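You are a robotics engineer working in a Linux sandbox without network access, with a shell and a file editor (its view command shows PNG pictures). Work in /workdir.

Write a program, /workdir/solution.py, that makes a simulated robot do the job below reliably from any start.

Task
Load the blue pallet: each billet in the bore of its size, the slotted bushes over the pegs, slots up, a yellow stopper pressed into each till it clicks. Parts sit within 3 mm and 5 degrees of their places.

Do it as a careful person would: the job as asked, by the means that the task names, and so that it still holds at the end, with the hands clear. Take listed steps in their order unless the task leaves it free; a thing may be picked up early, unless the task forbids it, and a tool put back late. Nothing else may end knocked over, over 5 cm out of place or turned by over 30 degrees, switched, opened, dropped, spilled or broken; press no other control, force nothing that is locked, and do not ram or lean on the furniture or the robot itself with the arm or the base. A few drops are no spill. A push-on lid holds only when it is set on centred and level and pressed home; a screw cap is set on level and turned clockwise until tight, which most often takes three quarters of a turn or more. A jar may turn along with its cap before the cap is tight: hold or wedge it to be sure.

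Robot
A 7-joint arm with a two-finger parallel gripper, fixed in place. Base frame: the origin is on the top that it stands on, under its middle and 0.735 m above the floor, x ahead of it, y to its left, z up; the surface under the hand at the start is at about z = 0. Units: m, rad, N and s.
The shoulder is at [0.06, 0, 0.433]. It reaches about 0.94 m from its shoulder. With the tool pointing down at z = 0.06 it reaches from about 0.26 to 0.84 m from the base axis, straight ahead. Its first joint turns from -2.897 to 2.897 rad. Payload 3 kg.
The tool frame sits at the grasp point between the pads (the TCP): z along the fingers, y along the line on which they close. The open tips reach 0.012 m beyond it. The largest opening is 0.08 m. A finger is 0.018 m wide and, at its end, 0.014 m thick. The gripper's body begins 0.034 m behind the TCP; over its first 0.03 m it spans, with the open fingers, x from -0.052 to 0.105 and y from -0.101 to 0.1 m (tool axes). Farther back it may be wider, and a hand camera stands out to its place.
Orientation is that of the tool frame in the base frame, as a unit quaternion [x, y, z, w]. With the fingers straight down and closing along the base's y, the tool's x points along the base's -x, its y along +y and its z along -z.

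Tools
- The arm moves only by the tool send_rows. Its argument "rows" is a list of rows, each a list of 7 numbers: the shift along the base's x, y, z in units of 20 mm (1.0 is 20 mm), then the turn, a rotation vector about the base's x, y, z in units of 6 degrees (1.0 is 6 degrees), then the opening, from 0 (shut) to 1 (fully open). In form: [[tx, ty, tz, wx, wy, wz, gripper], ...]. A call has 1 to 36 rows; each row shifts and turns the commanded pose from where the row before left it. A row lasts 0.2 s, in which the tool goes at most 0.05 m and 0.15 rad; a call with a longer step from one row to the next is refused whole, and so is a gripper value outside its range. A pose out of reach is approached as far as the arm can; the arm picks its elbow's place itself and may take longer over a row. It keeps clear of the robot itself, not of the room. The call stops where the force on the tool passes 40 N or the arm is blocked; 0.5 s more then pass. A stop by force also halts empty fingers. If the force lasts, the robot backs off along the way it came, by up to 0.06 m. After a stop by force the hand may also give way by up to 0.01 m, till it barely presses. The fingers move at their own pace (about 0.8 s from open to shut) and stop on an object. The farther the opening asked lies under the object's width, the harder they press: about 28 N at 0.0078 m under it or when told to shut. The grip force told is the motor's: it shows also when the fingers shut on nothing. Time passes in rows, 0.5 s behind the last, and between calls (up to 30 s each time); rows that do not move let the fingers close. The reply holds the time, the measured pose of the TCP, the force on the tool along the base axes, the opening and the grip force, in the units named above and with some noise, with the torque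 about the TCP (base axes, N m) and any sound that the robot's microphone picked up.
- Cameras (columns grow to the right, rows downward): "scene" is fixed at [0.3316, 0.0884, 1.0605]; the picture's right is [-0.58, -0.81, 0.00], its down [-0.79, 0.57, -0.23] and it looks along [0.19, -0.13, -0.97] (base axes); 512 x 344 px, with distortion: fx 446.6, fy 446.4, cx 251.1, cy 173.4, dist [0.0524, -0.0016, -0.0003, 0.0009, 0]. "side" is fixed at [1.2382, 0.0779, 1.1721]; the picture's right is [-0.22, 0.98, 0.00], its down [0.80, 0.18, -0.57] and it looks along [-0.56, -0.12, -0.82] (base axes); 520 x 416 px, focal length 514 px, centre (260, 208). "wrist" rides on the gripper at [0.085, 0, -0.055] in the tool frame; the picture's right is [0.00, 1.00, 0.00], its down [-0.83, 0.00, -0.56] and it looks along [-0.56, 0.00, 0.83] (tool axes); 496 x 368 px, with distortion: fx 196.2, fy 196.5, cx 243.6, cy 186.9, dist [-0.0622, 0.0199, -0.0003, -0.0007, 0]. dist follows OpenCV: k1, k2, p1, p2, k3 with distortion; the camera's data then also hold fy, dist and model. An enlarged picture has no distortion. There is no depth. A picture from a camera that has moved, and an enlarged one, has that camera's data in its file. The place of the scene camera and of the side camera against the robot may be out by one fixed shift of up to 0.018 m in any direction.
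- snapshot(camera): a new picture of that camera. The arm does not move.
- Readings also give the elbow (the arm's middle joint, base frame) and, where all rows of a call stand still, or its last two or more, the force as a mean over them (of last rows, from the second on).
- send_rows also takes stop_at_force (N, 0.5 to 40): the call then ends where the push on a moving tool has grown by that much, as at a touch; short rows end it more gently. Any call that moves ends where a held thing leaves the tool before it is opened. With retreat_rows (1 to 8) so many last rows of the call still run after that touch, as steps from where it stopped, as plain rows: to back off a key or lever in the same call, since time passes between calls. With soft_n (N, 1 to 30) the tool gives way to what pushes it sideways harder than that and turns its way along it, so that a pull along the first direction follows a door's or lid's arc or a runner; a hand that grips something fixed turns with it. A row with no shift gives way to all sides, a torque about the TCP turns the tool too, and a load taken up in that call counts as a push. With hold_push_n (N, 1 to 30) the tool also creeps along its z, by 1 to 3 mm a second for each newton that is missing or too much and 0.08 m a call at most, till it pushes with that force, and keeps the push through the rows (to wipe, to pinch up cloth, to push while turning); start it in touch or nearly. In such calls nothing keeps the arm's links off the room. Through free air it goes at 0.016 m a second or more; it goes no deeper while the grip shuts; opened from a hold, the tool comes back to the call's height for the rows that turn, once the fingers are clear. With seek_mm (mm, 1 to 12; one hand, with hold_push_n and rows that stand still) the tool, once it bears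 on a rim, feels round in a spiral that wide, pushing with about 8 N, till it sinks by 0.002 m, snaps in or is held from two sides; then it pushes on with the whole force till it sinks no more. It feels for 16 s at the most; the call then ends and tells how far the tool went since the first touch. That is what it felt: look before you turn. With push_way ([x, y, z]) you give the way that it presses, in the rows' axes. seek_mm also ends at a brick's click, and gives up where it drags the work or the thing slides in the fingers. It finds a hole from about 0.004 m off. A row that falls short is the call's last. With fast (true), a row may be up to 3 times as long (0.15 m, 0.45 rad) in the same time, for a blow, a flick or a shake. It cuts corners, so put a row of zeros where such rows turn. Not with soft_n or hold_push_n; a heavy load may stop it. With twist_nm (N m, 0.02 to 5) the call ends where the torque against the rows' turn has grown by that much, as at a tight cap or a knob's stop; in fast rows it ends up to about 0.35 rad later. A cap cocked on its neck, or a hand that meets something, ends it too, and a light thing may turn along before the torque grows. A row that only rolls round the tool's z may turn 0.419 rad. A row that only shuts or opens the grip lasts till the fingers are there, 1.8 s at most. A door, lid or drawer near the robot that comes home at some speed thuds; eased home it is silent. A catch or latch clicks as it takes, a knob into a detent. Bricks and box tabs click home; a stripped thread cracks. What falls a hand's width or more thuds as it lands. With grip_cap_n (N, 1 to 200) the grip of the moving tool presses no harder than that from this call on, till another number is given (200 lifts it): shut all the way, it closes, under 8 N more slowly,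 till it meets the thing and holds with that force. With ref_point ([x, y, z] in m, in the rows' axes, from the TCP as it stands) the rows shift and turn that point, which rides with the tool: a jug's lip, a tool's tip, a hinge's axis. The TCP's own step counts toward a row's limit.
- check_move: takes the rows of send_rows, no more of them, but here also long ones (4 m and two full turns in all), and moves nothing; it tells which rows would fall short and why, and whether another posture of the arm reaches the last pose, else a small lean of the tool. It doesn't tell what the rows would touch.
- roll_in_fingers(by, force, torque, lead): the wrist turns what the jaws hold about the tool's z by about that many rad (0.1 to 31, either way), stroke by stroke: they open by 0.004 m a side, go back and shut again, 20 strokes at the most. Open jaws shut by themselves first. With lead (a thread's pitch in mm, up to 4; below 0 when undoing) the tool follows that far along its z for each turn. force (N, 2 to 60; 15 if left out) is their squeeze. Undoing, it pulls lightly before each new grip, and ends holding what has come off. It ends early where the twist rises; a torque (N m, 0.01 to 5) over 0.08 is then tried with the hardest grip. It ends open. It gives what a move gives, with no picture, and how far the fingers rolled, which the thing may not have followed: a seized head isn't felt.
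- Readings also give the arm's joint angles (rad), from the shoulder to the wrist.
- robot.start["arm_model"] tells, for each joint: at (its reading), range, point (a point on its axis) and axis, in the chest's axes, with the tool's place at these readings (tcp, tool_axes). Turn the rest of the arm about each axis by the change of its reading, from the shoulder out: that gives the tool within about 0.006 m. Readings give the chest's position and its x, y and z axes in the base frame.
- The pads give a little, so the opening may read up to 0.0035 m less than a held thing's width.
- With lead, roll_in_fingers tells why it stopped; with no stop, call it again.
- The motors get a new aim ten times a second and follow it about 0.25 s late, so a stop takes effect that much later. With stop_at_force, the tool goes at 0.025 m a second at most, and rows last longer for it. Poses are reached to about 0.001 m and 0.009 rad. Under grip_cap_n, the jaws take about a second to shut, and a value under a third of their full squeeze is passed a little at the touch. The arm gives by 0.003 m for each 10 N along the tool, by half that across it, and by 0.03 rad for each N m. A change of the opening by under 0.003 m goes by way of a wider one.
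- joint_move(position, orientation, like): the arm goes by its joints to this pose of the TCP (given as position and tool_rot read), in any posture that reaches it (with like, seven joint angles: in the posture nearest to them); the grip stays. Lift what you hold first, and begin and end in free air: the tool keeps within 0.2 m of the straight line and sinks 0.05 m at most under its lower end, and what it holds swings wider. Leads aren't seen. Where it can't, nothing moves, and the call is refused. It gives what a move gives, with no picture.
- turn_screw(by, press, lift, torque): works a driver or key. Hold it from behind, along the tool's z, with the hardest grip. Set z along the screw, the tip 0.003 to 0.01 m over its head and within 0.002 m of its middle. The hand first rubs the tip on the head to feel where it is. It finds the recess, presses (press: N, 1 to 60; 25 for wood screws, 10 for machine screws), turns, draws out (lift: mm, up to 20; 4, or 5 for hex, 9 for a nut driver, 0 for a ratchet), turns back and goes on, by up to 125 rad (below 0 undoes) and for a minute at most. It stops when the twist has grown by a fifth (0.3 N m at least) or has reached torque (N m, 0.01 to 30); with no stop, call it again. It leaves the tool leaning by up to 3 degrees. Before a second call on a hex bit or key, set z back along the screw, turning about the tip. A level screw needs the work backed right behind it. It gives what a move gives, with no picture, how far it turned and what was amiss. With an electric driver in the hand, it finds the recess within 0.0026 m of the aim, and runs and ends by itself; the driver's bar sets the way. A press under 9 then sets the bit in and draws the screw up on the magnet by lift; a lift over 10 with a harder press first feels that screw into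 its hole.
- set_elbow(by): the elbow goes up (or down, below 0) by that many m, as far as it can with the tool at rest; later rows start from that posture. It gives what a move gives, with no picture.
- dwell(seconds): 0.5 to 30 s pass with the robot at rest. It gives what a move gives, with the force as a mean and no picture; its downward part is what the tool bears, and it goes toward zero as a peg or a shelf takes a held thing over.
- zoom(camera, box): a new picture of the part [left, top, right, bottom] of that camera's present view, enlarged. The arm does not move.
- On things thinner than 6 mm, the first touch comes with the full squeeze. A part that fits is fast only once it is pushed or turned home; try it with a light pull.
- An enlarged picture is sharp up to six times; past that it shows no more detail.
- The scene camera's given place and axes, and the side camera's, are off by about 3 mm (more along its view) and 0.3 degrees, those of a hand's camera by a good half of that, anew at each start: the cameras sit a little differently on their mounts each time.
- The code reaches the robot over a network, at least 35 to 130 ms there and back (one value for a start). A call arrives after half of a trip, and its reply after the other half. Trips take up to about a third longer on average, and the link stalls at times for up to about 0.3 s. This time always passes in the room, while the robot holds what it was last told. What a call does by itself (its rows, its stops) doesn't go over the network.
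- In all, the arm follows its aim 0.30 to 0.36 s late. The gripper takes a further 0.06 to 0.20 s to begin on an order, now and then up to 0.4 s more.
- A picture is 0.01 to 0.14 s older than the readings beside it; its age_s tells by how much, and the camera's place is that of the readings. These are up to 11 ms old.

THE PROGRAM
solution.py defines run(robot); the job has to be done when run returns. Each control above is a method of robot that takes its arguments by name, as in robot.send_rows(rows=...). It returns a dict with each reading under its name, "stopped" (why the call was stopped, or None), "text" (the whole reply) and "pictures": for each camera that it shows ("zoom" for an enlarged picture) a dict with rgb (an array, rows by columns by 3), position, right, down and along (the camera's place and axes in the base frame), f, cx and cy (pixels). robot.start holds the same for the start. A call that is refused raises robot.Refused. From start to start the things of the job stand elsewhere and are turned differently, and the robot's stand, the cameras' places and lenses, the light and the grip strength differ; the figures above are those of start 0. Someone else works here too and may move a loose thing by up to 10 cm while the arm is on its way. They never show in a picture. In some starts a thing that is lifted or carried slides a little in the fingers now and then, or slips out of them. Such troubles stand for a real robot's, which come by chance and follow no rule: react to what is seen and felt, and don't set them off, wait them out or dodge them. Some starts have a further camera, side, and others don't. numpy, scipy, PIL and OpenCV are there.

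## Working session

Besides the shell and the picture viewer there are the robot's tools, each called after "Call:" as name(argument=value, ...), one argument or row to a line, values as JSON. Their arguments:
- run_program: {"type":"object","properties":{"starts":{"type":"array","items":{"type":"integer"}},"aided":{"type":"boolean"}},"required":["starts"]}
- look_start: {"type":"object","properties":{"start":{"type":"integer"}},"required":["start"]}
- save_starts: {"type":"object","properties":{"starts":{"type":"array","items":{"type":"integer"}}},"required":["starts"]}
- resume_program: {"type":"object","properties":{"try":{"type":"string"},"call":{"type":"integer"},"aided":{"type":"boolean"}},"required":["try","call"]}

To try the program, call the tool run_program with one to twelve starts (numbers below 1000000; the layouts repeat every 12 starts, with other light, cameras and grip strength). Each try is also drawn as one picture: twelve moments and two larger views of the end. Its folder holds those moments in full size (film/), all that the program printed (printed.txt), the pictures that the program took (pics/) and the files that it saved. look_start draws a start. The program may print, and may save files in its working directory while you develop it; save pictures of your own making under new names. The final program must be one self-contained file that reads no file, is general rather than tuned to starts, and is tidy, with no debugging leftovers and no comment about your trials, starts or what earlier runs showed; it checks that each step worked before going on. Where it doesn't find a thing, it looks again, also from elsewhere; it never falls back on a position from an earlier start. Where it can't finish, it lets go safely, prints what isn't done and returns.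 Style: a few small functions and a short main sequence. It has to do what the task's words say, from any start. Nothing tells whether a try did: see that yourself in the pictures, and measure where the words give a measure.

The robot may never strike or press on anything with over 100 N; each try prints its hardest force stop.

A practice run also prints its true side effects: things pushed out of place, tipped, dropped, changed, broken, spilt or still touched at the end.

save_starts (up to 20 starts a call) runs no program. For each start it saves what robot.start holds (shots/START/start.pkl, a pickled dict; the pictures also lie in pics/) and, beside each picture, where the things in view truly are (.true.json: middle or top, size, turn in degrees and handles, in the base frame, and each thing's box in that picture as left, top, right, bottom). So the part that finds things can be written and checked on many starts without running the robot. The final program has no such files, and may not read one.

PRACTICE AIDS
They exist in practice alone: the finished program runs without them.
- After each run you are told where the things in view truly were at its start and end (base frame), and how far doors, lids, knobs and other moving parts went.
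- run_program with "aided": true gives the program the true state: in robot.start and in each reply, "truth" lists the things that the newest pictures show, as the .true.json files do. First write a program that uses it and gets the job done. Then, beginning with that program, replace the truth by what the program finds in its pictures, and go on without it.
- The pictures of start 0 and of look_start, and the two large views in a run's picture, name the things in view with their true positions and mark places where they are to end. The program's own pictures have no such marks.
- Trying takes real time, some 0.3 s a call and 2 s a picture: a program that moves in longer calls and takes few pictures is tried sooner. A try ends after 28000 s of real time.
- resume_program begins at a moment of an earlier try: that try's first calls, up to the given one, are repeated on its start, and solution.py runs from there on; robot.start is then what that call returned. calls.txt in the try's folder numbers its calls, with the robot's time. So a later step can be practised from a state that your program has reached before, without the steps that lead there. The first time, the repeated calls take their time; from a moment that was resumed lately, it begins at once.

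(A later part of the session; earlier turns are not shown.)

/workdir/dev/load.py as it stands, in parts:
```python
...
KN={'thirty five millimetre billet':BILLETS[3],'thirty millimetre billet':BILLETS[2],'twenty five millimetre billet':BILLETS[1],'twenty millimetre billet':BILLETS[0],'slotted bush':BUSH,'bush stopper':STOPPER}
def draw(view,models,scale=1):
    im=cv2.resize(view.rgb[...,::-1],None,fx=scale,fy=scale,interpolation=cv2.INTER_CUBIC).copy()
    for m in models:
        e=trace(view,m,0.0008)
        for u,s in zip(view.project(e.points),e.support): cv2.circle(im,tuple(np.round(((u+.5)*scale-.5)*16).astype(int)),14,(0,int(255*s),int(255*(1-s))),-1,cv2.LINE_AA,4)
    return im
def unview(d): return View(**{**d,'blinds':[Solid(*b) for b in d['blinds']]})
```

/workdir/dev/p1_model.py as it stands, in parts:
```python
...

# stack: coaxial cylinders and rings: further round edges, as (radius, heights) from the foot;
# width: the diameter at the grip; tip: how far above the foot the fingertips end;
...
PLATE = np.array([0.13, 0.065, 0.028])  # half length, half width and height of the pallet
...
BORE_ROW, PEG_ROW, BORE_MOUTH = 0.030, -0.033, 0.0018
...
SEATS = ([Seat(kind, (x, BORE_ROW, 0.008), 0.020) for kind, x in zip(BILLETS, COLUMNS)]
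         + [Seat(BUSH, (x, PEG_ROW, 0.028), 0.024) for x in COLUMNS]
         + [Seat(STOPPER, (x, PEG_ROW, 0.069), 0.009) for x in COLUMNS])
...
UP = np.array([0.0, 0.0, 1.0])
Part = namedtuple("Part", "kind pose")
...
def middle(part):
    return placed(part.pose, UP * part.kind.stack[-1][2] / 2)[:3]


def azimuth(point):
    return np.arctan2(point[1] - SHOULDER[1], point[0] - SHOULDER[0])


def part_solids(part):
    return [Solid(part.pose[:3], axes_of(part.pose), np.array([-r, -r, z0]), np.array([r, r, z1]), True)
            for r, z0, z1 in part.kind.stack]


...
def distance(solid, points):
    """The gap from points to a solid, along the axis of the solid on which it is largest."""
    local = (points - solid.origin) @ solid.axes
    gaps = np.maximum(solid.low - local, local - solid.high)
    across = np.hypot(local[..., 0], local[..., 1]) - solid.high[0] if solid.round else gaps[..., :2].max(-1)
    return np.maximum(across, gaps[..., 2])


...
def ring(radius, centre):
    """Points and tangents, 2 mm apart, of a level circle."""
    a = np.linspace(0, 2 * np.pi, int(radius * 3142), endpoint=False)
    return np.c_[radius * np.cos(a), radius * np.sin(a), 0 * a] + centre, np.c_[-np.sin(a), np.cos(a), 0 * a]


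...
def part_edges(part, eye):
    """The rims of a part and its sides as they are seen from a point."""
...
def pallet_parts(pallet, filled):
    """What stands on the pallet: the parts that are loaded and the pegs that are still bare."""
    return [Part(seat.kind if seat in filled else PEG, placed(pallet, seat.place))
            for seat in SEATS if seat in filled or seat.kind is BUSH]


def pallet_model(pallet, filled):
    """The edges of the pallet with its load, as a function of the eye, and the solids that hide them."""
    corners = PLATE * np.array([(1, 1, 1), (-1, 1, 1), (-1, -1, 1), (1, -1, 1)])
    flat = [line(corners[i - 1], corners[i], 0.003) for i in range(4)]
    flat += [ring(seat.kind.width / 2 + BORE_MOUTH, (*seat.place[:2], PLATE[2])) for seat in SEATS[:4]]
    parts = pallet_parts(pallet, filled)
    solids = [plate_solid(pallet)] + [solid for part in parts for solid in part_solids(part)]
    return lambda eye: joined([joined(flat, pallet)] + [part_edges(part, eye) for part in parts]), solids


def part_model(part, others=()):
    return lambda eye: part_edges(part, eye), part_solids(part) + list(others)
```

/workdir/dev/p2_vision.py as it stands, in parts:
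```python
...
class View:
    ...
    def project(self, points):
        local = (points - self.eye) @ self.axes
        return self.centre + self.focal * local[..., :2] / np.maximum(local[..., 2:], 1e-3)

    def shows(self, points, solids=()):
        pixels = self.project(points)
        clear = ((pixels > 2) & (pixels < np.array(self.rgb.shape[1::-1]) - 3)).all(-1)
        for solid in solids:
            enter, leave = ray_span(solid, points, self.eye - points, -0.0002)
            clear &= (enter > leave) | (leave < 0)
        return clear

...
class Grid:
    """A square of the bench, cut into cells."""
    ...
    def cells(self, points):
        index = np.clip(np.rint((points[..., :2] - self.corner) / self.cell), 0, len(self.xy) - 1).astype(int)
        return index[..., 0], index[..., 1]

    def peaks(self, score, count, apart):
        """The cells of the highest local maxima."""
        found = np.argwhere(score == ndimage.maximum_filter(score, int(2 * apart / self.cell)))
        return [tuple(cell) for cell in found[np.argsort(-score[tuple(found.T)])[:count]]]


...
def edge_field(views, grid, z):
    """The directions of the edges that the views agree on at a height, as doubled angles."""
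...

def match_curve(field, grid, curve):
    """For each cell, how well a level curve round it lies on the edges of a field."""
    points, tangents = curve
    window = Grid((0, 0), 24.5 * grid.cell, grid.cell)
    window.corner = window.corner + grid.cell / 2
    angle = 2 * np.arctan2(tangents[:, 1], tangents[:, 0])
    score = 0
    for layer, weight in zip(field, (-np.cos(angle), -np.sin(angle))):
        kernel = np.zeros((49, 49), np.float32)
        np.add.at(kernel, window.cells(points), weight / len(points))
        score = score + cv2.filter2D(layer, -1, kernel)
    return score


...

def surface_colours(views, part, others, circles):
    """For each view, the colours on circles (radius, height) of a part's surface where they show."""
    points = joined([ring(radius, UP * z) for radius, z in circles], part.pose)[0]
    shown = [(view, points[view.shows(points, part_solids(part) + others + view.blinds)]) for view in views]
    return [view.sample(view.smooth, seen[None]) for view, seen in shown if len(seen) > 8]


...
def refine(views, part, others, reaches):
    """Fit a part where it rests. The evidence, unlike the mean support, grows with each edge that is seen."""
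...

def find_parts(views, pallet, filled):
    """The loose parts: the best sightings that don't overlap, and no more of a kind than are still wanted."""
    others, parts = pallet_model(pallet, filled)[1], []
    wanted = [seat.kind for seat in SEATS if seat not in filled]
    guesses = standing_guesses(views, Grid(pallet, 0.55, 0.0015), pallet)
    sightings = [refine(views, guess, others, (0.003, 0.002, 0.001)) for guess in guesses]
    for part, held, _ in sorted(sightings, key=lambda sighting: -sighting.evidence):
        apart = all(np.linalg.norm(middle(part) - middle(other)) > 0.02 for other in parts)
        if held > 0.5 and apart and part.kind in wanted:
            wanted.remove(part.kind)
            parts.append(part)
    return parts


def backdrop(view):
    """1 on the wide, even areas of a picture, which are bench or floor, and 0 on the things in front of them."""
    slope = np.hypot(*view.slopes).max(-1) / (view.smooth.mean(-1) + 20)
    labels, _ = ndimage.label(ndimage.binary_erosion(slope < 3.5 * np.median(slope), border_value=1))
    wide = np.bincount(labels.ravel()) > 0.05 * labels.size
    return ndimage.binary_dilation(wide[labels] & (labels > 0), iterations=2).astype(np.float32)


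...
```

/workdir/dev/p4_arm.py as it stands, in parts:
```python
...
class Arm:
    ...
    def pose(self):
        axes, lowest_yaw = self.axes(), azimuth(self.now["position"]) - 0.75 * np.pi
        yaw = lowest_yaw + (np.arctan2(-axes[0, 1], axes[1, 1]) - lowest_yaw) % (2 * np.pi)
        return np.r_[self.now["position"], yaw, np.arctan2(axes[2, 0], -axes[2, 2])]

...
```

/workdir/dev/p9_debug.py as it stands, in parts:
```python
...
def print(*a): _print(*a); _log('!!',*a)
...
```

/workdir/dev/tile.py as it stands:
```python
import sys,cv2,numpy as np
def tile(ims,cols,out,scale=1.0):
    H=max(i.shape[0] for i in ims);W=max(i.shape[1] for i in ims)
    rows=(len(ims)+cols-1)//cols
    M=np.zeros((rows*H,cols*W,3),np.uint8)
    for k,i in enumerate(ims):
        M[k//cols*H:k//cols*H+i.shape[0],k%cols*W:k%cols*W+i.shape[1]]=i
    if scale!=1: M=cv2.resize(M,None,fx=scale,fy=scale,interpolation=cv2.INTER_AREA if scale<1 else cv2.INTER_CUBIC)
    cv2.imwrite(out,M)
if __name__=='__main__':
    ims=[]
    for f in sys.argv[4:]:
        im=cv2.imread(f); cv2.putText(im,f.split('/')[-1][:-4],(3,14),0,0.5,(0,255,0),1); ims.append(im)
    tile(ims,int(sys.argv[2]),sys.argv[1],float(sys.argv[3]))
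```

View /workdir/dev/a.png

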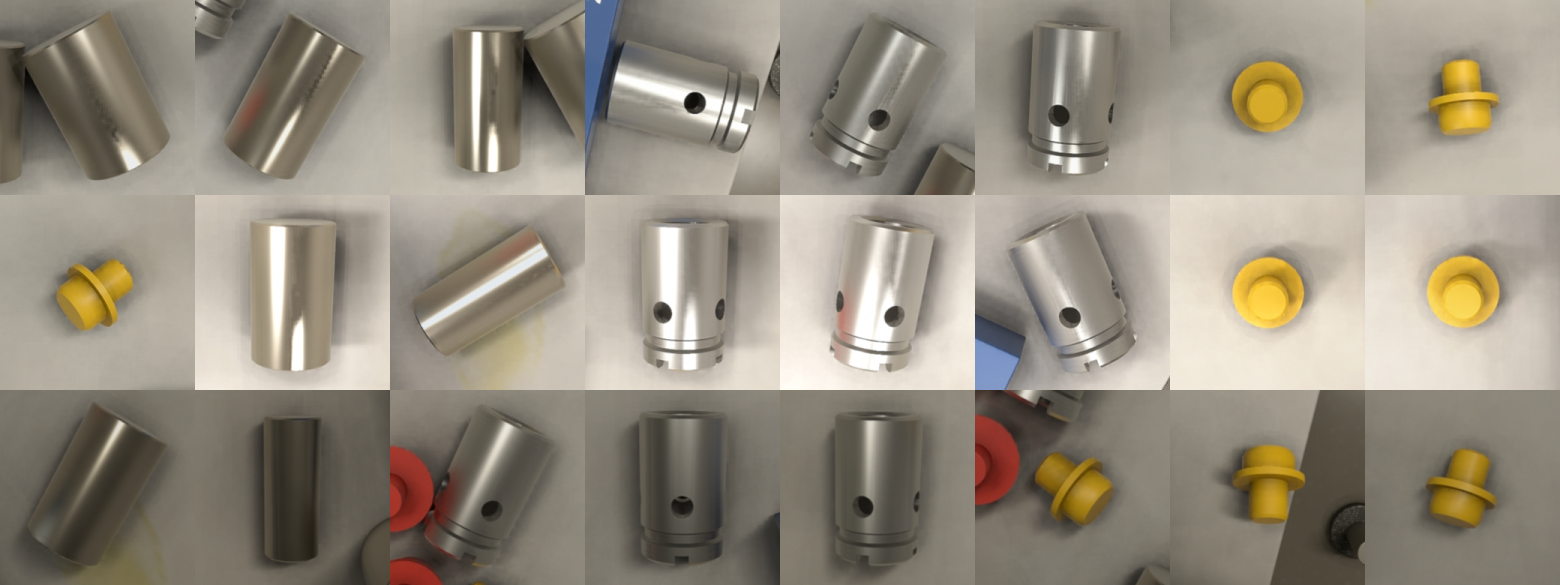

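```bash
cd /workdir; python3 - <<'E'
s=open('dev/p1_model.py').read()
i=s.index('# stack: coaxial'); j=s.index('PLATE = ')
s=s[:i]+'''# stack: coaxial cylinders, as (radius, bottom, top); rings: further round edges, as (radius, height);
# rests: the tilts in which the part can come to rest; tip: how far above the foot the fingertips end;
# lean: the most that the hand may be tilted while it seats the part.
Kind = namedtuple("Kind", "name stack rings rests tip lean")
BILLETS = [Kind(f"{mm} mm billet", ((mm / 2000, 0, 0.05),), (), (0, np.pi / 2), 0.026, 0.65) for mm in (20, 25, 30, 35)]
BUSH = Kind("slotted bush", ((0.015, 0, 0.05),), ((0.0103, 0.05), (0.015, 0.042), (0.015, 0.039), (0.0103, 0)),
            (0, np.pi / 2, np.pi), 0.026, 0.65)
STOPPER = Kind("stopper", ((0.009, 0, 0.009), (0.013, 0.009, 0.012), (0.007, 0.012, 0.025)), (),
               (0, 1.15, 2.0, np.pi), 0.0135, 0.4)
PEG = Kind("peg", ((0.0095, 0, 0.0225),), ((0.0077, 0.024),), (0,), 0, 0)

'''+s[j:]
s=s.replace('''def azimuth(''','''def underside(part):
    """The height of the lowest point of a part."""
    cos, sin = np.cos(part.pose[4]), abs(np.sin(part.pose[4]))
    return part.pose[2] + min(z * cos - r * sin for r, *ends in part.kind.stack for z in ends)


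def rested(kind, point, yaw, tilt):
    """A part that rests on a level surface with its middle over a point of it."""
    part = Part(kind, np.r_[0, 0, 0, yaw, tilt])
    return Part(kind, np.r_[np.subtract(point[:3], (*middle(part)[:2], underside(part))), yaw, tilt])


def azimuth(''')
s=s.replace("ring(seat.kind.width / 2 + BORE_MOUTH,","ring(seat.kind.stack[0][0] + BORE_MOUTH,")
open('dev/p1_model.py','w').write(s)

s=open('dev/p2_vision.py').read()
i=s.index('def match_curve'); j=s.index('def surface_colours')
s=s[:i]+'''def match_curve(field, grid, points, tangents):
    """For each cell, how well a curve round it, seen from above, lies on the edges of a field."""
    window, doubled = Grid((0, 0), 24 * grid.cell, grid.cell), (tangents[:, 0] + 1j * tangents[:, 1]) ** 2
    kernel = np.zeros((49, 49), complex)
    np.add.at(kernel, window.cells(points), -doubled / np.abs(doubled).sum())
    return cv2.filter2D(field[0], -1, kernel.real) + cv2.filter2D(field[1], -1, kernel.imag)


def standing_guesses(views, grid, floor, kinds):
    """Upright parts whose widest rim shows in the views."""
    fields = {top: edge_field(views, grid, floor + top) for top in {max(kind.stack)[2] for kind in kinds}}
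    for kind in kinds:
        radius, _, top = max(kind.stack)
        for cell in grid.peaks(match_curve(fields[top], grid, *ring(radius, 0)), 24, 0.012):
            yield rested(kind, (*grid.xy[cell], floor), 0, 0)


def fallen_guesses(views, grid, floor, kinds):
    """Parts that lie or stand on their heads, by their outlines."""
    for kind, tilt in [(kind, tilt) for kind in kinds for tilt in kind.rests[1:]]:
        parts = [rested(kind, (0, 0, floor), yaw, tilt) for yaw in np.radians(np.arange(0, 180, 15))]
        field = edge_field(views, grid, middle(parts[0])[2] if tilt < np.pi else floor + kind.stack[-1][2])
        scores = np.array([match_curve(field, grid, *part_edges(part, 10 * UP)) for part in parts])
        for cell in grid.peaks(scores.max(0), 12, 0.012):
            for turn in (0, np.pi):
                yield rested(kind, (*grid.xy[cell], floor), parts[scores[:, cell[0], cell[1]].argmax()].pose[3] + turn, tilt)


'''+s[j:]
i=s.index('def find_parts'); j=s.index('def backdrop')
s=s[:i]+'''def find_parts(views, pallet, filled):
    """The loose parts: clear sightings of upright ones first, then the best in any pose for those still wanted."""
    bench, plate = Grid(pallet, 0.55, 0.0015), Grid(pallet, 0.15, 0.0015)
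    floor, top = pallet[2], pallet[2] + PLATE[2]
    wanted, parts, sightings = [seat.kind for seat in SEATS if seat not in filled], [], []
    for searches, least in (([(standing_guesses, bench, floor)], 0.6),
                            ([(fallen_guesses, bench, floor), (standing_guesses, plate, top), (fallen_guesses, plate, top)], 0.5)):
        others = pallet_model(pallet, filled)[1] + [solid for part in parts for solid in part_solids(part)]
        for guesses, grid, level in searches:
            sightings += [refine(views, guess, others, (0.003, 0.002, 0.001))
                          for guess in guesses(views, grid, level, list(dict.fromkeys(wanted)))
                          if (distance(others[0], middle(guess) * (1, 1, 0) + UP * floor) < 0.002) == (level == top)]
        for part, held, _ in sorted(sightings, key=lambda sighting: -sighting.evidence):
            apart = all(np.linalg.norm(middle(part) - middle(other)) > 0.021 for other in parts + pallet_parts(pallet, filled))
            if held > least and apart and part.kind in wanted:
                wanted.remove(part.kind)
                parts.append(part)
    return parts


'''+s[j:]
open('dev/p2_vision.py','w').write(s)
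E
cat > dev/t5.py <<'E'
exec(open('dev/load.py').read())
ims=[]
for s in (7,8,9):
    D=pickle.load(open(f'runs/016_start{s}/lying.pkl','rb')); V=[unview(d) for d in D['views']]; P=D['pallet']
    t0=time.time(); parts=find_parts(V,P,[]); print(s,'%.1fs'%(time.time()-t0))
    used=set()
    for t in D['truth']:
        c=np.array(t['centre']); k=min(range(len(parts)),key=lambda i:np.linalg.norm(middle(parts[i])-c)); p=parts[k]
        d=np.linalg.norm(middle(p)-c)
        if d>0.02: print('   MISSED',t['name'],c); continue
        used.add(k); r=refine(V,p,pallet_model(P,[])[1],(0.001,))
        line_='   %s->%s z%.3f tilt %d yaw %d err %.1f sup %.2f ev %d'%(KN[t['name']].name[:4],p.kind.name[:4],c[2],np.degrees(p.pose[4]),np.degrees(p.pose[3]),d*1000,r.support,r.evidence)
        for tt,dd in D['close']:
            if tt['centre']==t['centre']:
                v=unview(dd); floor=P[2]
                alts=[refine([v],rested(p.kind,(*middle(p)[:2],floor),p.pose[3]+a,tl),[],(.004,.002,.001,.0007)) for tl in p.kind.rests for a in ((0,np.pi) if 0<tl<3 else (0,))]
                line_+=' close '+' '.join('%.2f/%d'%(a.support,a.evidence) for a in alts)
        print(line_)
    for k,p in enumerate(parts):
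        if k not in used: print('   FALSE',p.kind.name,p.pose,refine(V,p,[],(.001,))[1:])
E
python3 dev/t5.py
```

```text
7 26.1s
   MISSED thirty five millimetre billet [ 0.731 -0.023  0.017]
   30 m->20 m z0.015 tilt 90 yaw 134 err 9.6 sup 0.59 ev 45 close 0.00/0 0.00/0 0.00/0
   25 m->35 m z0.012 tilt 90 yaw 13 err 15.0 sup 0.53 ev 33 close 0.00/0 0.46/8 0.50/13
   MISSED twenty millimetre billet [ 0.83 -0.07  0.01]
   slot->25 m z0.015 tilt 90 yaw 91 err 7.5 sup 0.55 ev 32 close 0.23/-17 0.67/24 0.67/24
   MISSED slotted bush [ 0.347 -0.117  0.015]
   MISSED slotted bush [ 0.613 -0.107  0.015]
   slot->slot z0.025 tilt 0 yaw 0 err 0.8 sup 0.76 ev 144
   stop->stop z0.013 tilt 0 yaw 0 err 1.6 sup 0.75 ev 76 close 0.95/58 0.30/-11 0.51/13 0.45/6 0.00/0 0.85/50
   MISSED bush stopper [ 0.599 -0.192  0.012]
   MISSED bush stopper [ 0.531 -0.123  0.012]
   stop->stop z0.013 tilt 0 yaw 0 err 1.2 sup 0.77 ev 81
8 20.9s
   35 m->35 m z0.025 tilt 0 yaw 0 err 1.8 sup 0.80 ev 75
   30 m->30 m z0.015 tilt 90 yaw 227 err 2.2 sup 0.66 ev 63 close 0.00/0 0.89/59 0.89/59
   25 m->25 m z0.013 tilt 90 yaw 314 err 6.6 sup 0.53 ev 30 close 0.00/0 0.40/0 0.41/1
   MISSED twenty millimetre billet [ 0.59   0.889 -0.725]
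   slot->20 m z0.015 tilt 90 yaw 45 err 8.2 sup 0.60 ev 40 close 0.00/0 0.68/27 0.68/27
   slot->slot z0.025 tilt 0 yaw 0 err 1.7 sup 0.61 ev 85
   MISSED slotted bush [0.334 0.164 0.015]
   MISSED slotted bush [0.167 0.305 0.015]
   stop->stop z0.013 tilt 0 yaw 0 err 2.8 sup 0.67 ev 72 close 0.91/54 0.32/-9 0.49/10 0.49/11 0.00/0 0.83/48
   stop->stop z0.013 tilt 0 yaw 0 err 2.2 sup 0.72 ev 51
   stop->stop z0.013 tilt 0 yaw 0 err 2.5 sup 0.68 ev 75 close 0.90/53 0.34/-6 0.48/9 0.48/9 0.00/0 0.84/50
   stop->stop z0.013 tilt 0 yaw 0 err 2.4 sup 0.74 ev 73
9 21.4s
   35 m->35 m z0.025 tilt 0 yaw 0 err 0.7 sup 0.73 ev 81
   30 m->30 m z0.015 tilt 90 yaw 302 err 2.5 sup 0.65 ev 50 close 0.00/0 0.79/48 0.79/48
   25 m->25 m z0.025 tilt 0 yaw 0 err 1.3 sup 0.70 ev 66
   20 m->20 m z0.010 tilt 90 yaw 165 err 0.9 sup 0.64 ev 52 close 0.00/0 0.87/45 0.87/45
   MISSED slotted bush [ 0.416 -0.217  0.015]
   MISSED slotted bush [ 0.386 -0.118  0.015]
   MISSED slotted bush [ 0.28  -0.227  0.015]
   slot->slot z0.025 tilt 0 yaw 0 err 0.5 sup 0.67 ev 110
   stop->stop z0.013 tilt 0 yaw 0 err 1.1 sup 0.72 ev 49
   MISSED bush stopper [ 0.461 -0.242  0.012]
   MISSED bush stopper [0.427 0.089 0.013]
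   MISSED bush stopper [ 0.304 -0.163  0.012]
```

```bash
cd /workdir; cat > dev/t6.py <<'E'
exec(open('dev/load.py').read())
ims=[]
lr=looks_right
for s in (7,8,9):
    D=pickle.load(open(f'runs/016_start{s}/lying.pkl','rb')); V=[unview(d) for d in D['views']]; P=D['pallet']; o=pallet_model(P,[])[1]
    G=list(fallen_guesses(V,Grid(P,.55,.0015),P[2],BILLETS+[BUSH,STOPPER]))
    print(s,P)
    for t in D['truth']:
        c=np.array(t['centre']); kind=KN[t['name']]
        if not 0<c[2]<0.02: continue
        looks_right=lambda *a:True
        best=max((refine(V,rested(kind,(*c[:2],P[2]),y,tl),o,(.002,.001,.001)) for tl in kind.rests[:3] if tl<3 for y in (np.radians(np.arange(0,360,15)) if tl else [0])),key=lambda r:r.evidence)
        if best.part.pose[4]==0: continue
        g=[(np.linalg.norm(middle(g)-c),i) for i,g in enumerate([g for g in G if g.kind is kind])]
        print('  ',kind.name[:4],'tilt %d sup %.2f ev %d err %.1f'%(np.degrees(best.part.pose[4]),best.support,best.evidence,1000*np.linalg.norm(middle(best.part)-c)),'looks',lr([v for v in V if v.shows(c)],best.part,o),'guess %.1f mm #%d'%(min(g)[0]*1000,min(g)[1]//2))
        v=min([v for v in V if v.shows(c)],key=lambda v:np.linalg.norm(v.eye-c)); u=v.project(c)*4
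        ims.append(cv2.getRectSubPix(draw(v,[part_model(best.part,o)],4),(220,220),tuple(u.astype(float))))
tile(ims,7,'dev/a.png',1)
E
python3 dev/t6.py
```

```text
7 [ 0.4904  0.0252 -0.0006 -0.0004  0.    ]
   35 m tilt 90 sup 0.51 ev 28 err 0.3 looks True guess 26.4 mm #1
   30 m tilt 90 sup 0.66 ev 71 err 0.8 looks True guess 10.8 mm #6
   25 m tilt 90 sup 0.50 ev 23 err 1.0 looks True guess 8.0 mm #7
   20 m tilt 90 sup 0.68 ev 45 err 0.9 looks True guess 7.3 mm #1
   slot tilt 90 sup 0.49 ev 35 err 0.9 looks True guess 102.5 mm #4
   slot tilt 90 sup 0.54 ev 57 err 0.7 looks True guess 71.6 mm #16
   slot tilt 90 sup 0.52 ev 54 err 0.8 looks False guess 7.7 mm #7
   stop tilt 0 sup 0.75 ev 76 err 1.3 looks True guess 2.8 mm #25
   stop tilt 0 sup 0.43 ev 7 err 0.6 looks True guess 4.8 mm #32
   stop tilt 0 sup 0.44 ev 10 err 0.2 looks True guess 77.6 mm #5
   stop tilt 0 sup 0.77 ev 81 err 1.1 looks True guess 3.5 mm #28
8 [ 0.3291  0.3636 -0.0016  0.7846  0.    ]
   30 m tilt 90 sup 0.66 ev 63 err 1.7 looks True guess 3.1 mm #3
   25 m tilt 90 sup 0.65 ev 56 err 2.2 looks True guess 7.3 mm #3
   slot tilt 90 sup 0.56 ev 65 err 1.7 looks False guess 14.3 mm #9
   slot tilt 90 sup 0.54 ev 58 err 1.8 looks False guess 8.4 mm #2
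   slot tilt 90 sup 0.46 ev 26 err 1.6 looks False guess 106.3 mm #13
   stop tilt 0 sup 0.66 ev 71 err 2.2 looks True guess 3.7 mm #31
   stop tilt 0 sup 0.72 ev 50 err 2.2 looks False guess 6.1 mm #28
   stop tilt 0 sup 0.66 ev 71 err 2.2 looks True guess 3.2 mm #32
   stop tilt 0 sup 0.72 ev 69 err 2.2 looks True guess 3.4 mm #26
9 [ 0.54   -0.0247 -0.0004 -0.      0.    ]
   30 m tilt 90 sup 0.69 ev 59 err 0.6 looks True guess 5.1 mm #2
   20 m tilt 90 sup 0.64 ev 52 err 0.6 looks True guess 0.7 mm #4
   slot tilt 90 sup 0.47 ev 31 err 0.6 looks True guess 138.0 mm #2
   slot tilt 90 sup 0.45 ev 25 err 0.7 looks True guess 89.2 mm #20
   slot tilt 90 sup 0.52 ev 38 err 0.4 looks True guess 13.9 mm #2
   stop tilt 0 sup 0.72 ev 49 err 0.9 looks True guess 6.0 mm #9
   stop tilt 114 sup 0.45 ev 13 err 0.8 looks True guess 7.8 mm #29
   stop tilt 0 sup 0.41 ev 2 err 0.9 looks True guess 85.7 mm #24
   stop tilt 0 sup 0.44 ev 8 err 0.4 looks True guess 4.1 mm #32
```

View /workdir/dev/a.png

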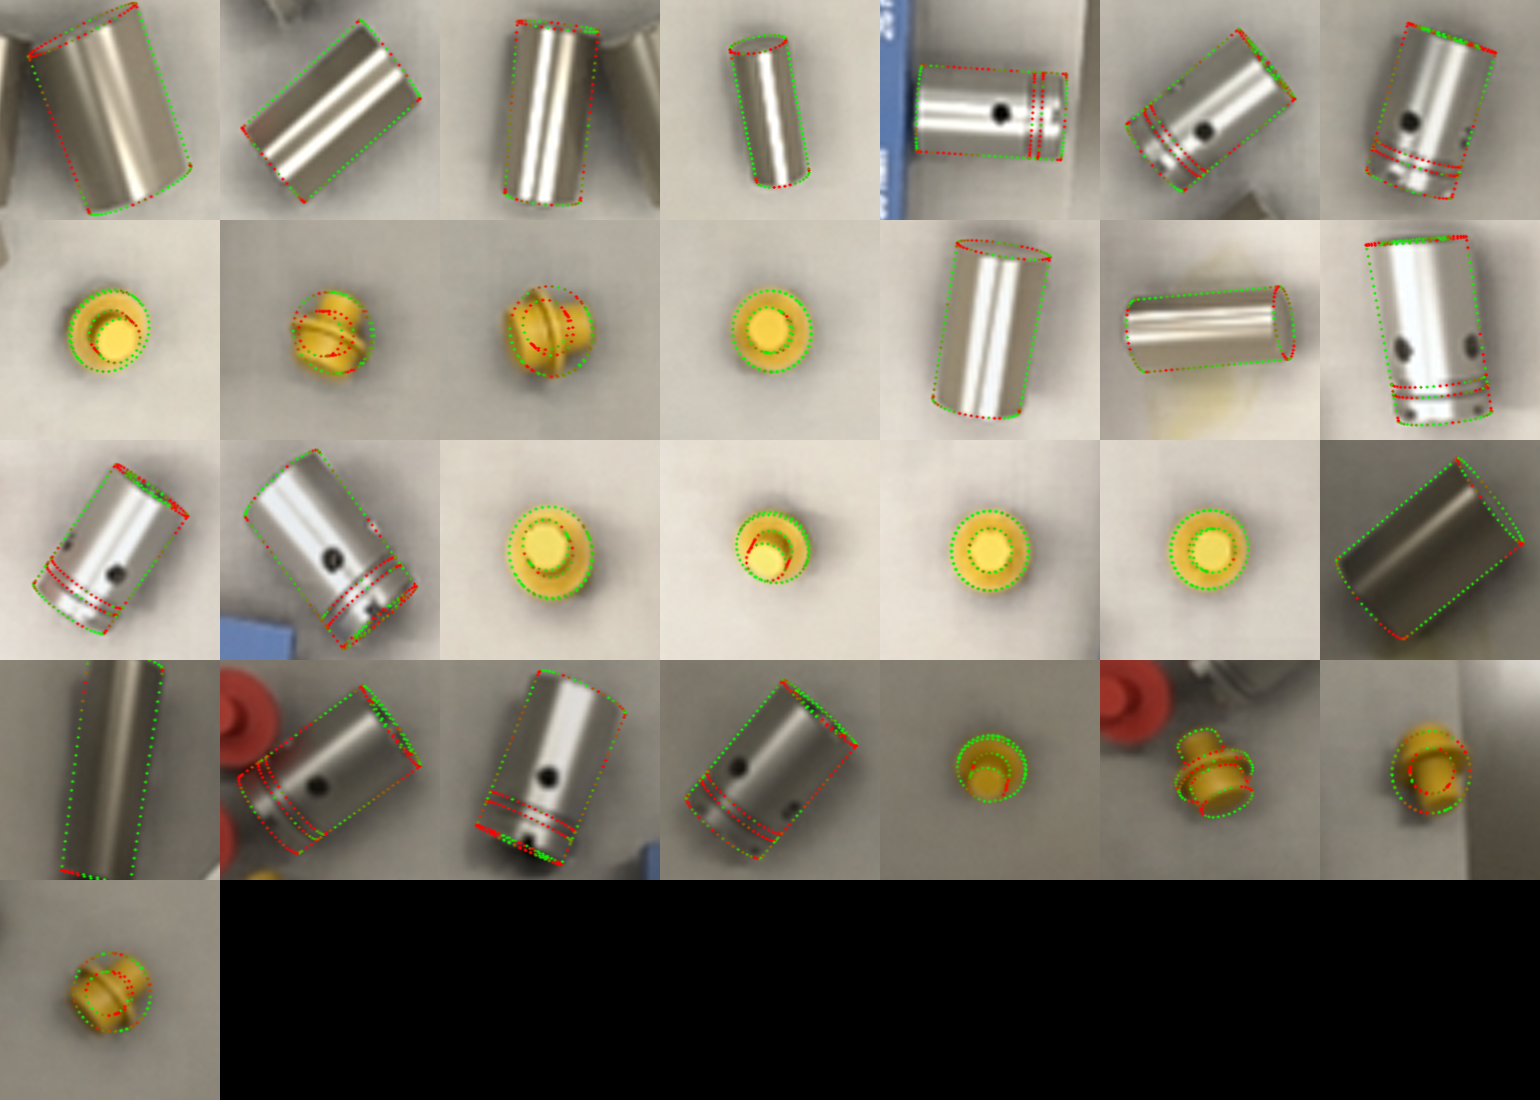

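```bash
cd /workdir; ls; ls dev runs; wc -l dev/p*.py; cat dev/build.sh; cat dev/p1_model.py
```

```text
dev
pics
runs
shots
solution.py
start0
dev:
a.png
b.png
ba.py
ba2.py
build.sh
collect.py
exp1.py
exp2.py
lay.py
lib0.py
lib1.py
load.py
lst.py
m_scene0.png
m_scene1.png
m_side0.png
m_side1.png
m_wrist0.png
m_wrist1.png
meas.py
mont.py
p1_model.py
p2_vision.py
p3_plan.py
p4_arm.py
p5_job.py
p9_debug.py
rect.py
t1.py
t2.py
t3.py
t4.py
t5.py
t6.py
tile.py

runs:
002_start3
003_start2
004_start2
005_start10
006_start2
007_start11
007_start2
007_start4
008_start2
009_start2
010_start2
011_start0
011_start1
011_start10
011_start3
011_start6
011_start9
012_start1
013_start0
013_start1
013_start2
013_start3
013_start4
013_start5
014_start2
015_start2
016_start7
016_start8
016_start9
  191 dev/p1_model.py
  275 dev/p2_vision.py
  135 dev/p3_plan.py
  102 dev/p4_arm.py
  195 dev/p5_job.py
   53 dev/p9_debug.py
  951 total
#!/bin/bash
cd /workdir
if [ "$1" = final ]; then cat dev/p[1-5]_*.py > solution.py; else cat dev/p[1-5]_*.py dev/p9_debug.py > solution.py; fi
python3 -c "import ast;ast.parse(open('solution.py').read())" && wc -l solution.py
"""Load the blue pallet: billets into their bores, bushes over the pegs, a stopper into each bush.

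Things are found by fitting the edges of simple solids to pictures of the hand camera, which is
first calibrated on the pallet. A pose is [x, y, z, yaw, tilt]: a turn about the vertical, then one
about the level y axis. It gives the TCP for the tool and the middle of the foot for a part.
"""
from collections import namedtuple
from dataclasses import dataclass, replace
from functools import cached_property, lru_cache

import cv2
import numpy as np
from scipy import ndimage
from scipy.spatial import Delaunay
from scipy.spatial.transform import Rotation

# ---------------------------------------------------------------- shapes

# stack: coaxial cylinders, as (radius, bottom, top); rings: further round edges, as (radius, height);
# rests: the tilts in which the part can come to rest; tip: how far above the foot the fingertips end;
# lean: the most that the hand may be tilted while it seats the part.
Kind = namedtuple("Kind", "name stack rings rests tip lean")
BILLETS = [Kind(f"{mm} mm billet", ((mm / 2000, 0, 0.05),), (), (0, np.pi / 2), 0.026, 0.65) for mm in (20, 25, 30, 35)]
BUSH = Kind("slotted bush", ((0.015, 0, 0.05),), ((0.0103, 0.05), (0.015, 0.042), (0.015, 0.039), (0.0103, 0)),
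            (0, np.pi / 2, np.pi), 0.026, 0.65)
STOPPER = Kind("stopper", ((0.009, 0, 0.009), (0.013, 0.009, 0.012), (0.007, 0.012, 0.025)), (),
               (0, 1.15, 2.0, np.pi), 0.0135, 0.4)
PEG = Kind("peg", ((0.0095, 0, 0.0225),), ((0.0077, 0.024),), (0,), 0, 0)

PLATE = np.array([0.13, 0.065, 0.028])  # half length, half width and height of the pallet
COLUMNS = (-0.093, -0.031, 0.031, 0.093)
BORE_ROW, PEG_ROW, BORE_MOUTH = 0.030, -0.033, 0.0018

# place: where the foot ends, on the pallet; depth: how far the part sinks in on its way there.
Seat = namedtuple("Seat", "kind place depth")
SEATS = ([Seat(kind, (x, BORE_ROW, 0.008), 0.020) for kind, x in zip(BILLETS, COLUMNS)]
         + [Seat(BUSH, (x, PEG_ROW, 0.028), 0.024) for x in COLUMNS]
         + [Seat(STOPPER, (x, PEG_ROW, 0.069), 0.009) for x in COLUMNS])

CAMERA_PLACE = np.array([0.085, 0, -0.055])  # in the tool frame
SIGHT_LINE = np.array([-0.27, 0, 0.963])  # from the camera, just clear of the fingers
SHOULDER = np.array([0.06, 0, 0.433])
UP = np.array([0.0, 0.0, 1.0])

Part = namedtuple("Part", "kind pose")
Solid = namedtuple("Solid", "origin axes low high round")  # a box, or the cylinder along z within it


def axes_of(pose, flip=0.0):
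    cy, sy, ct, st = np.cos(pose[3]), np.sin(pose[3]), np.cos(pose[4] + flip), np.sin(pose[4] + flip)
    return np.array([[cy * ct, -sy, cy * st], [sy * ct, cy, sy * st], [-st, 0, ct]])


def tool_axes(pose):
    """At no tilt the fingers point straight down; a positive tilt raises the camera."""
    return axes_of(pose, np.pi)


def placed(pose, local, tilt=0.0):
    """The pose at a point that is given in the frame of another pose, and tilted against it."""
    return np.r_[pose[:3] + axes_of(pose) @ local, pose[3], pose[4] + tilt]


def backed(pose, gap):
    return placed(pose, UP * gap)


def lifted(pose, rise):
    return pose + (0, 0, rise, 0, 0)


def turned(pose, yaw):
    return np.r_[pose[:3], yaw, pose[4]]


def middle(part):
    return placed(part.pose, UP * part.kind.stack[-1][2] / 2)[:3]


def underside(part):
    """The height of the lowest point of a part."""
    cos, sin = np.cos(part.pose[4]), abs(np.sin(part.pose[4]))
    return part.pose[2] + min(z * cos - r * sin for r, *ends in part.kind.stack for z in ends)


def rested(kind, point, yaw, tilt):
    """A part that rests on a level surface with its middle over a point of it."""
    part = Part(kind, np.r_[0, 0, 0, yaw, tilt])
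    return Part(kind, np.r_[np.subtract(point[:3], (*middle(part)[:2], underside(part))), yaw, tilt])


def azimuth(point):
    return np.arctan2(point[1] - SHOULDER[1], point[0] - SHOULDER[0])


def part_solids(part):
    return [Solid(part.pose[:3], axes_of(part.pose), np.array([-r, -r, z0]), np.array([r, r, z1]), True)
            for r, z0, z1 in part.kind.stack]


def plate_solid(pallet):
    return Solid(pallet[:3], axes_of(pallet), PLATE * (-1, -1, 0), PLATE, False)


def hand_boxes(opening):
    """Fingertips, fingers, palm, side box, camera, its stalk and the wrist, in the tool frame."""
    h = opening / 2
    fingers = [((-0.009, h, -0.011), (0.009, h + 0.0145, 0.012)),
               ((-0.0105, h + 0.006, -0.023), (0.0105, h + 0.021, -0.011)),
               ((-0.0105, h + 0.008, -0.036), (0.0105, h + 0.027, -0.023))]
    fingers += [((lo[0], -hi[1], lo[2]), (hi[0], -lo[1], hi[2])) for lo, hi in fingers]
    body = [((-0.022, -0.101, -0.065), (0.022, 0.101, -0.034)), ((-0.031, -0.104, -0.115), (0.031, 0.104, -0.065)),
            ((-0.052, -0.022, -0.088), (-0.022, 0.022, -0.04)), ((0.072, -0.016, -0.08), (0.107, 0.016, -0.04)),
            ((0.03, -0.006, -0.105), (0.08, 0.006, -0.068)), ((-0.045, -0.085, -0.165), (0.05, 0.05, -0.115)),
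            ((-0.05, -0.05, -0.24), (0.05, 0.05, -0.165))]
    return [(np.array(lo), np.array(hi)) for lo, hi in fingers + body]


def distance(solid, points):
    """The gap from points to a solid, along the axis of the solid on which it is largest."""
    local = (points - solid.origin) @ solid.axes
    gaps = np.maximum(solid.low - local, local - solid.high)
    across = np.hypot(local[..., 0], local[..., 1]) - solid.high[0] if solid.round else gaps[..., :2].max(-1)
    return np.maximum(across, gaps[..., 2])


def ray_span(solid, starts, ways, grow=0.0):
    """How far along each ray it enters and leaves the solid; it misses where the first is larger."""
    p, d = (starts - solid.origin) @ solid.axes, ways @ solid.axes + 1e-12
    t0, t1 = (solid.low - grow - p) / d, (solid.high + grow - p) / d
    enter, leave = np.minimum(t0, t1).max(-1), np.maximum(t0, t1).min(-1)
    if solid.round:
        p, d = p[..., :2], d[..., :2]
        nearest = -(p * d).sum(-1) / (d * d).sum(-1)
        room = (solid.high[0] + grow) ** 2 - ((p + nearest[..., None] * d) ** 2).sum(-1)
        half = np.sign(room) * np.sqrt(np.abs(room) / (d * d).sum(-1))
        enter, leave = np.maximum(enter, nearest - half), np.minimum(leave, nearest + half)
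    return enter, leave


def ring(radius, centre):
    """Points and tangents, 2 mm apart, of a level circle."""
    a = np.linspace(0, 2 * np.pi, int(radius * 3142), endpoint=False)
    return np.c_[radius * np.cos(a), radius * np.sin(a), 0 * a] + centre, np.c_[-np.sin(a), np.cos(a), 0 * a]


def line(start, end, spacing=0.002):
    way = np.subtract(end, start)
    count = max(1, int(np.linalg.norm(way) / spacing))
    share = (np.arange(count)[:, None] + 0.5) / count
    return start + share * way, np.tile(way / np.linalg.norm(way), (count, 1))


def joined(curves, pose=np.zeros(5)):
    points, tangents = (np.vstack(column) @ axes_of(pose).T for column in zip(*curves))
    return points + pose[:3], tangents


def part_edges(part, eye):
    """The rims of a part and its sides as they are seen from a point."""
    x, y, _ = (eye - part.pose[:3]) @ axes_of(part.pose)
    curves = [ring(r, UP * z) for r, z in part.kind.rings]
    for r, z0, z1 in part.kind.stack:
        curves += [ring(r, UP * z0), ring(r, UP * z1)]
        if np.hypot(x, y) > r:
            for a in np.arctan2(y, x) + np.arccos(r / np.hypot(x, y)) * np.array([-1, 1]):
                side = r * np.array([np.cos(a), np.sin(a), 0])
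                curves.append(line(side + UP * z0, side + UP * z1))
    return joined(curves, part.pose)


def pallet_parts(pallet, filled):
    """What stands on the pallet: the parts that are loaded and the pegs that are still bare."""
    return [Part(seat.kind if seat in filled else PEG, placed(pallet, seat.place))
            for seat in SEATS if seat in filled or seat.kind is BUSH]


def pallet_model(pallet, filled):
    """The edges of the pallet with its load, as a function of the eye, and the solids that hide them."""
    corners = PLATE * np.array([(1, 1, 1), (-1, 1, 1), (-1, -1, 1), (1, -1, 1)])
    flat = [line(corners[i - 1], corners[i], 0.003) for i in range(4)]
    flat += [ring(seat.kind.stack[0][0] + BORE_MOUTH, (*seat.place[:2], PLATE[2])) for seat in SEATS[:4]]
    parts = pallet_parts(pallet, filled)
    solids = [plate_solid(pallet)] + [solid for part in parts for solid in part_solids(part)]
    return lambda eye: joined([joined(flat, pallet)] + [part_edges(part, eye) for part in parts]), solids


def part_model(part, others=()):
    return lambda eye: part_edges(part, eye), part_solids(part) + list(others)
```

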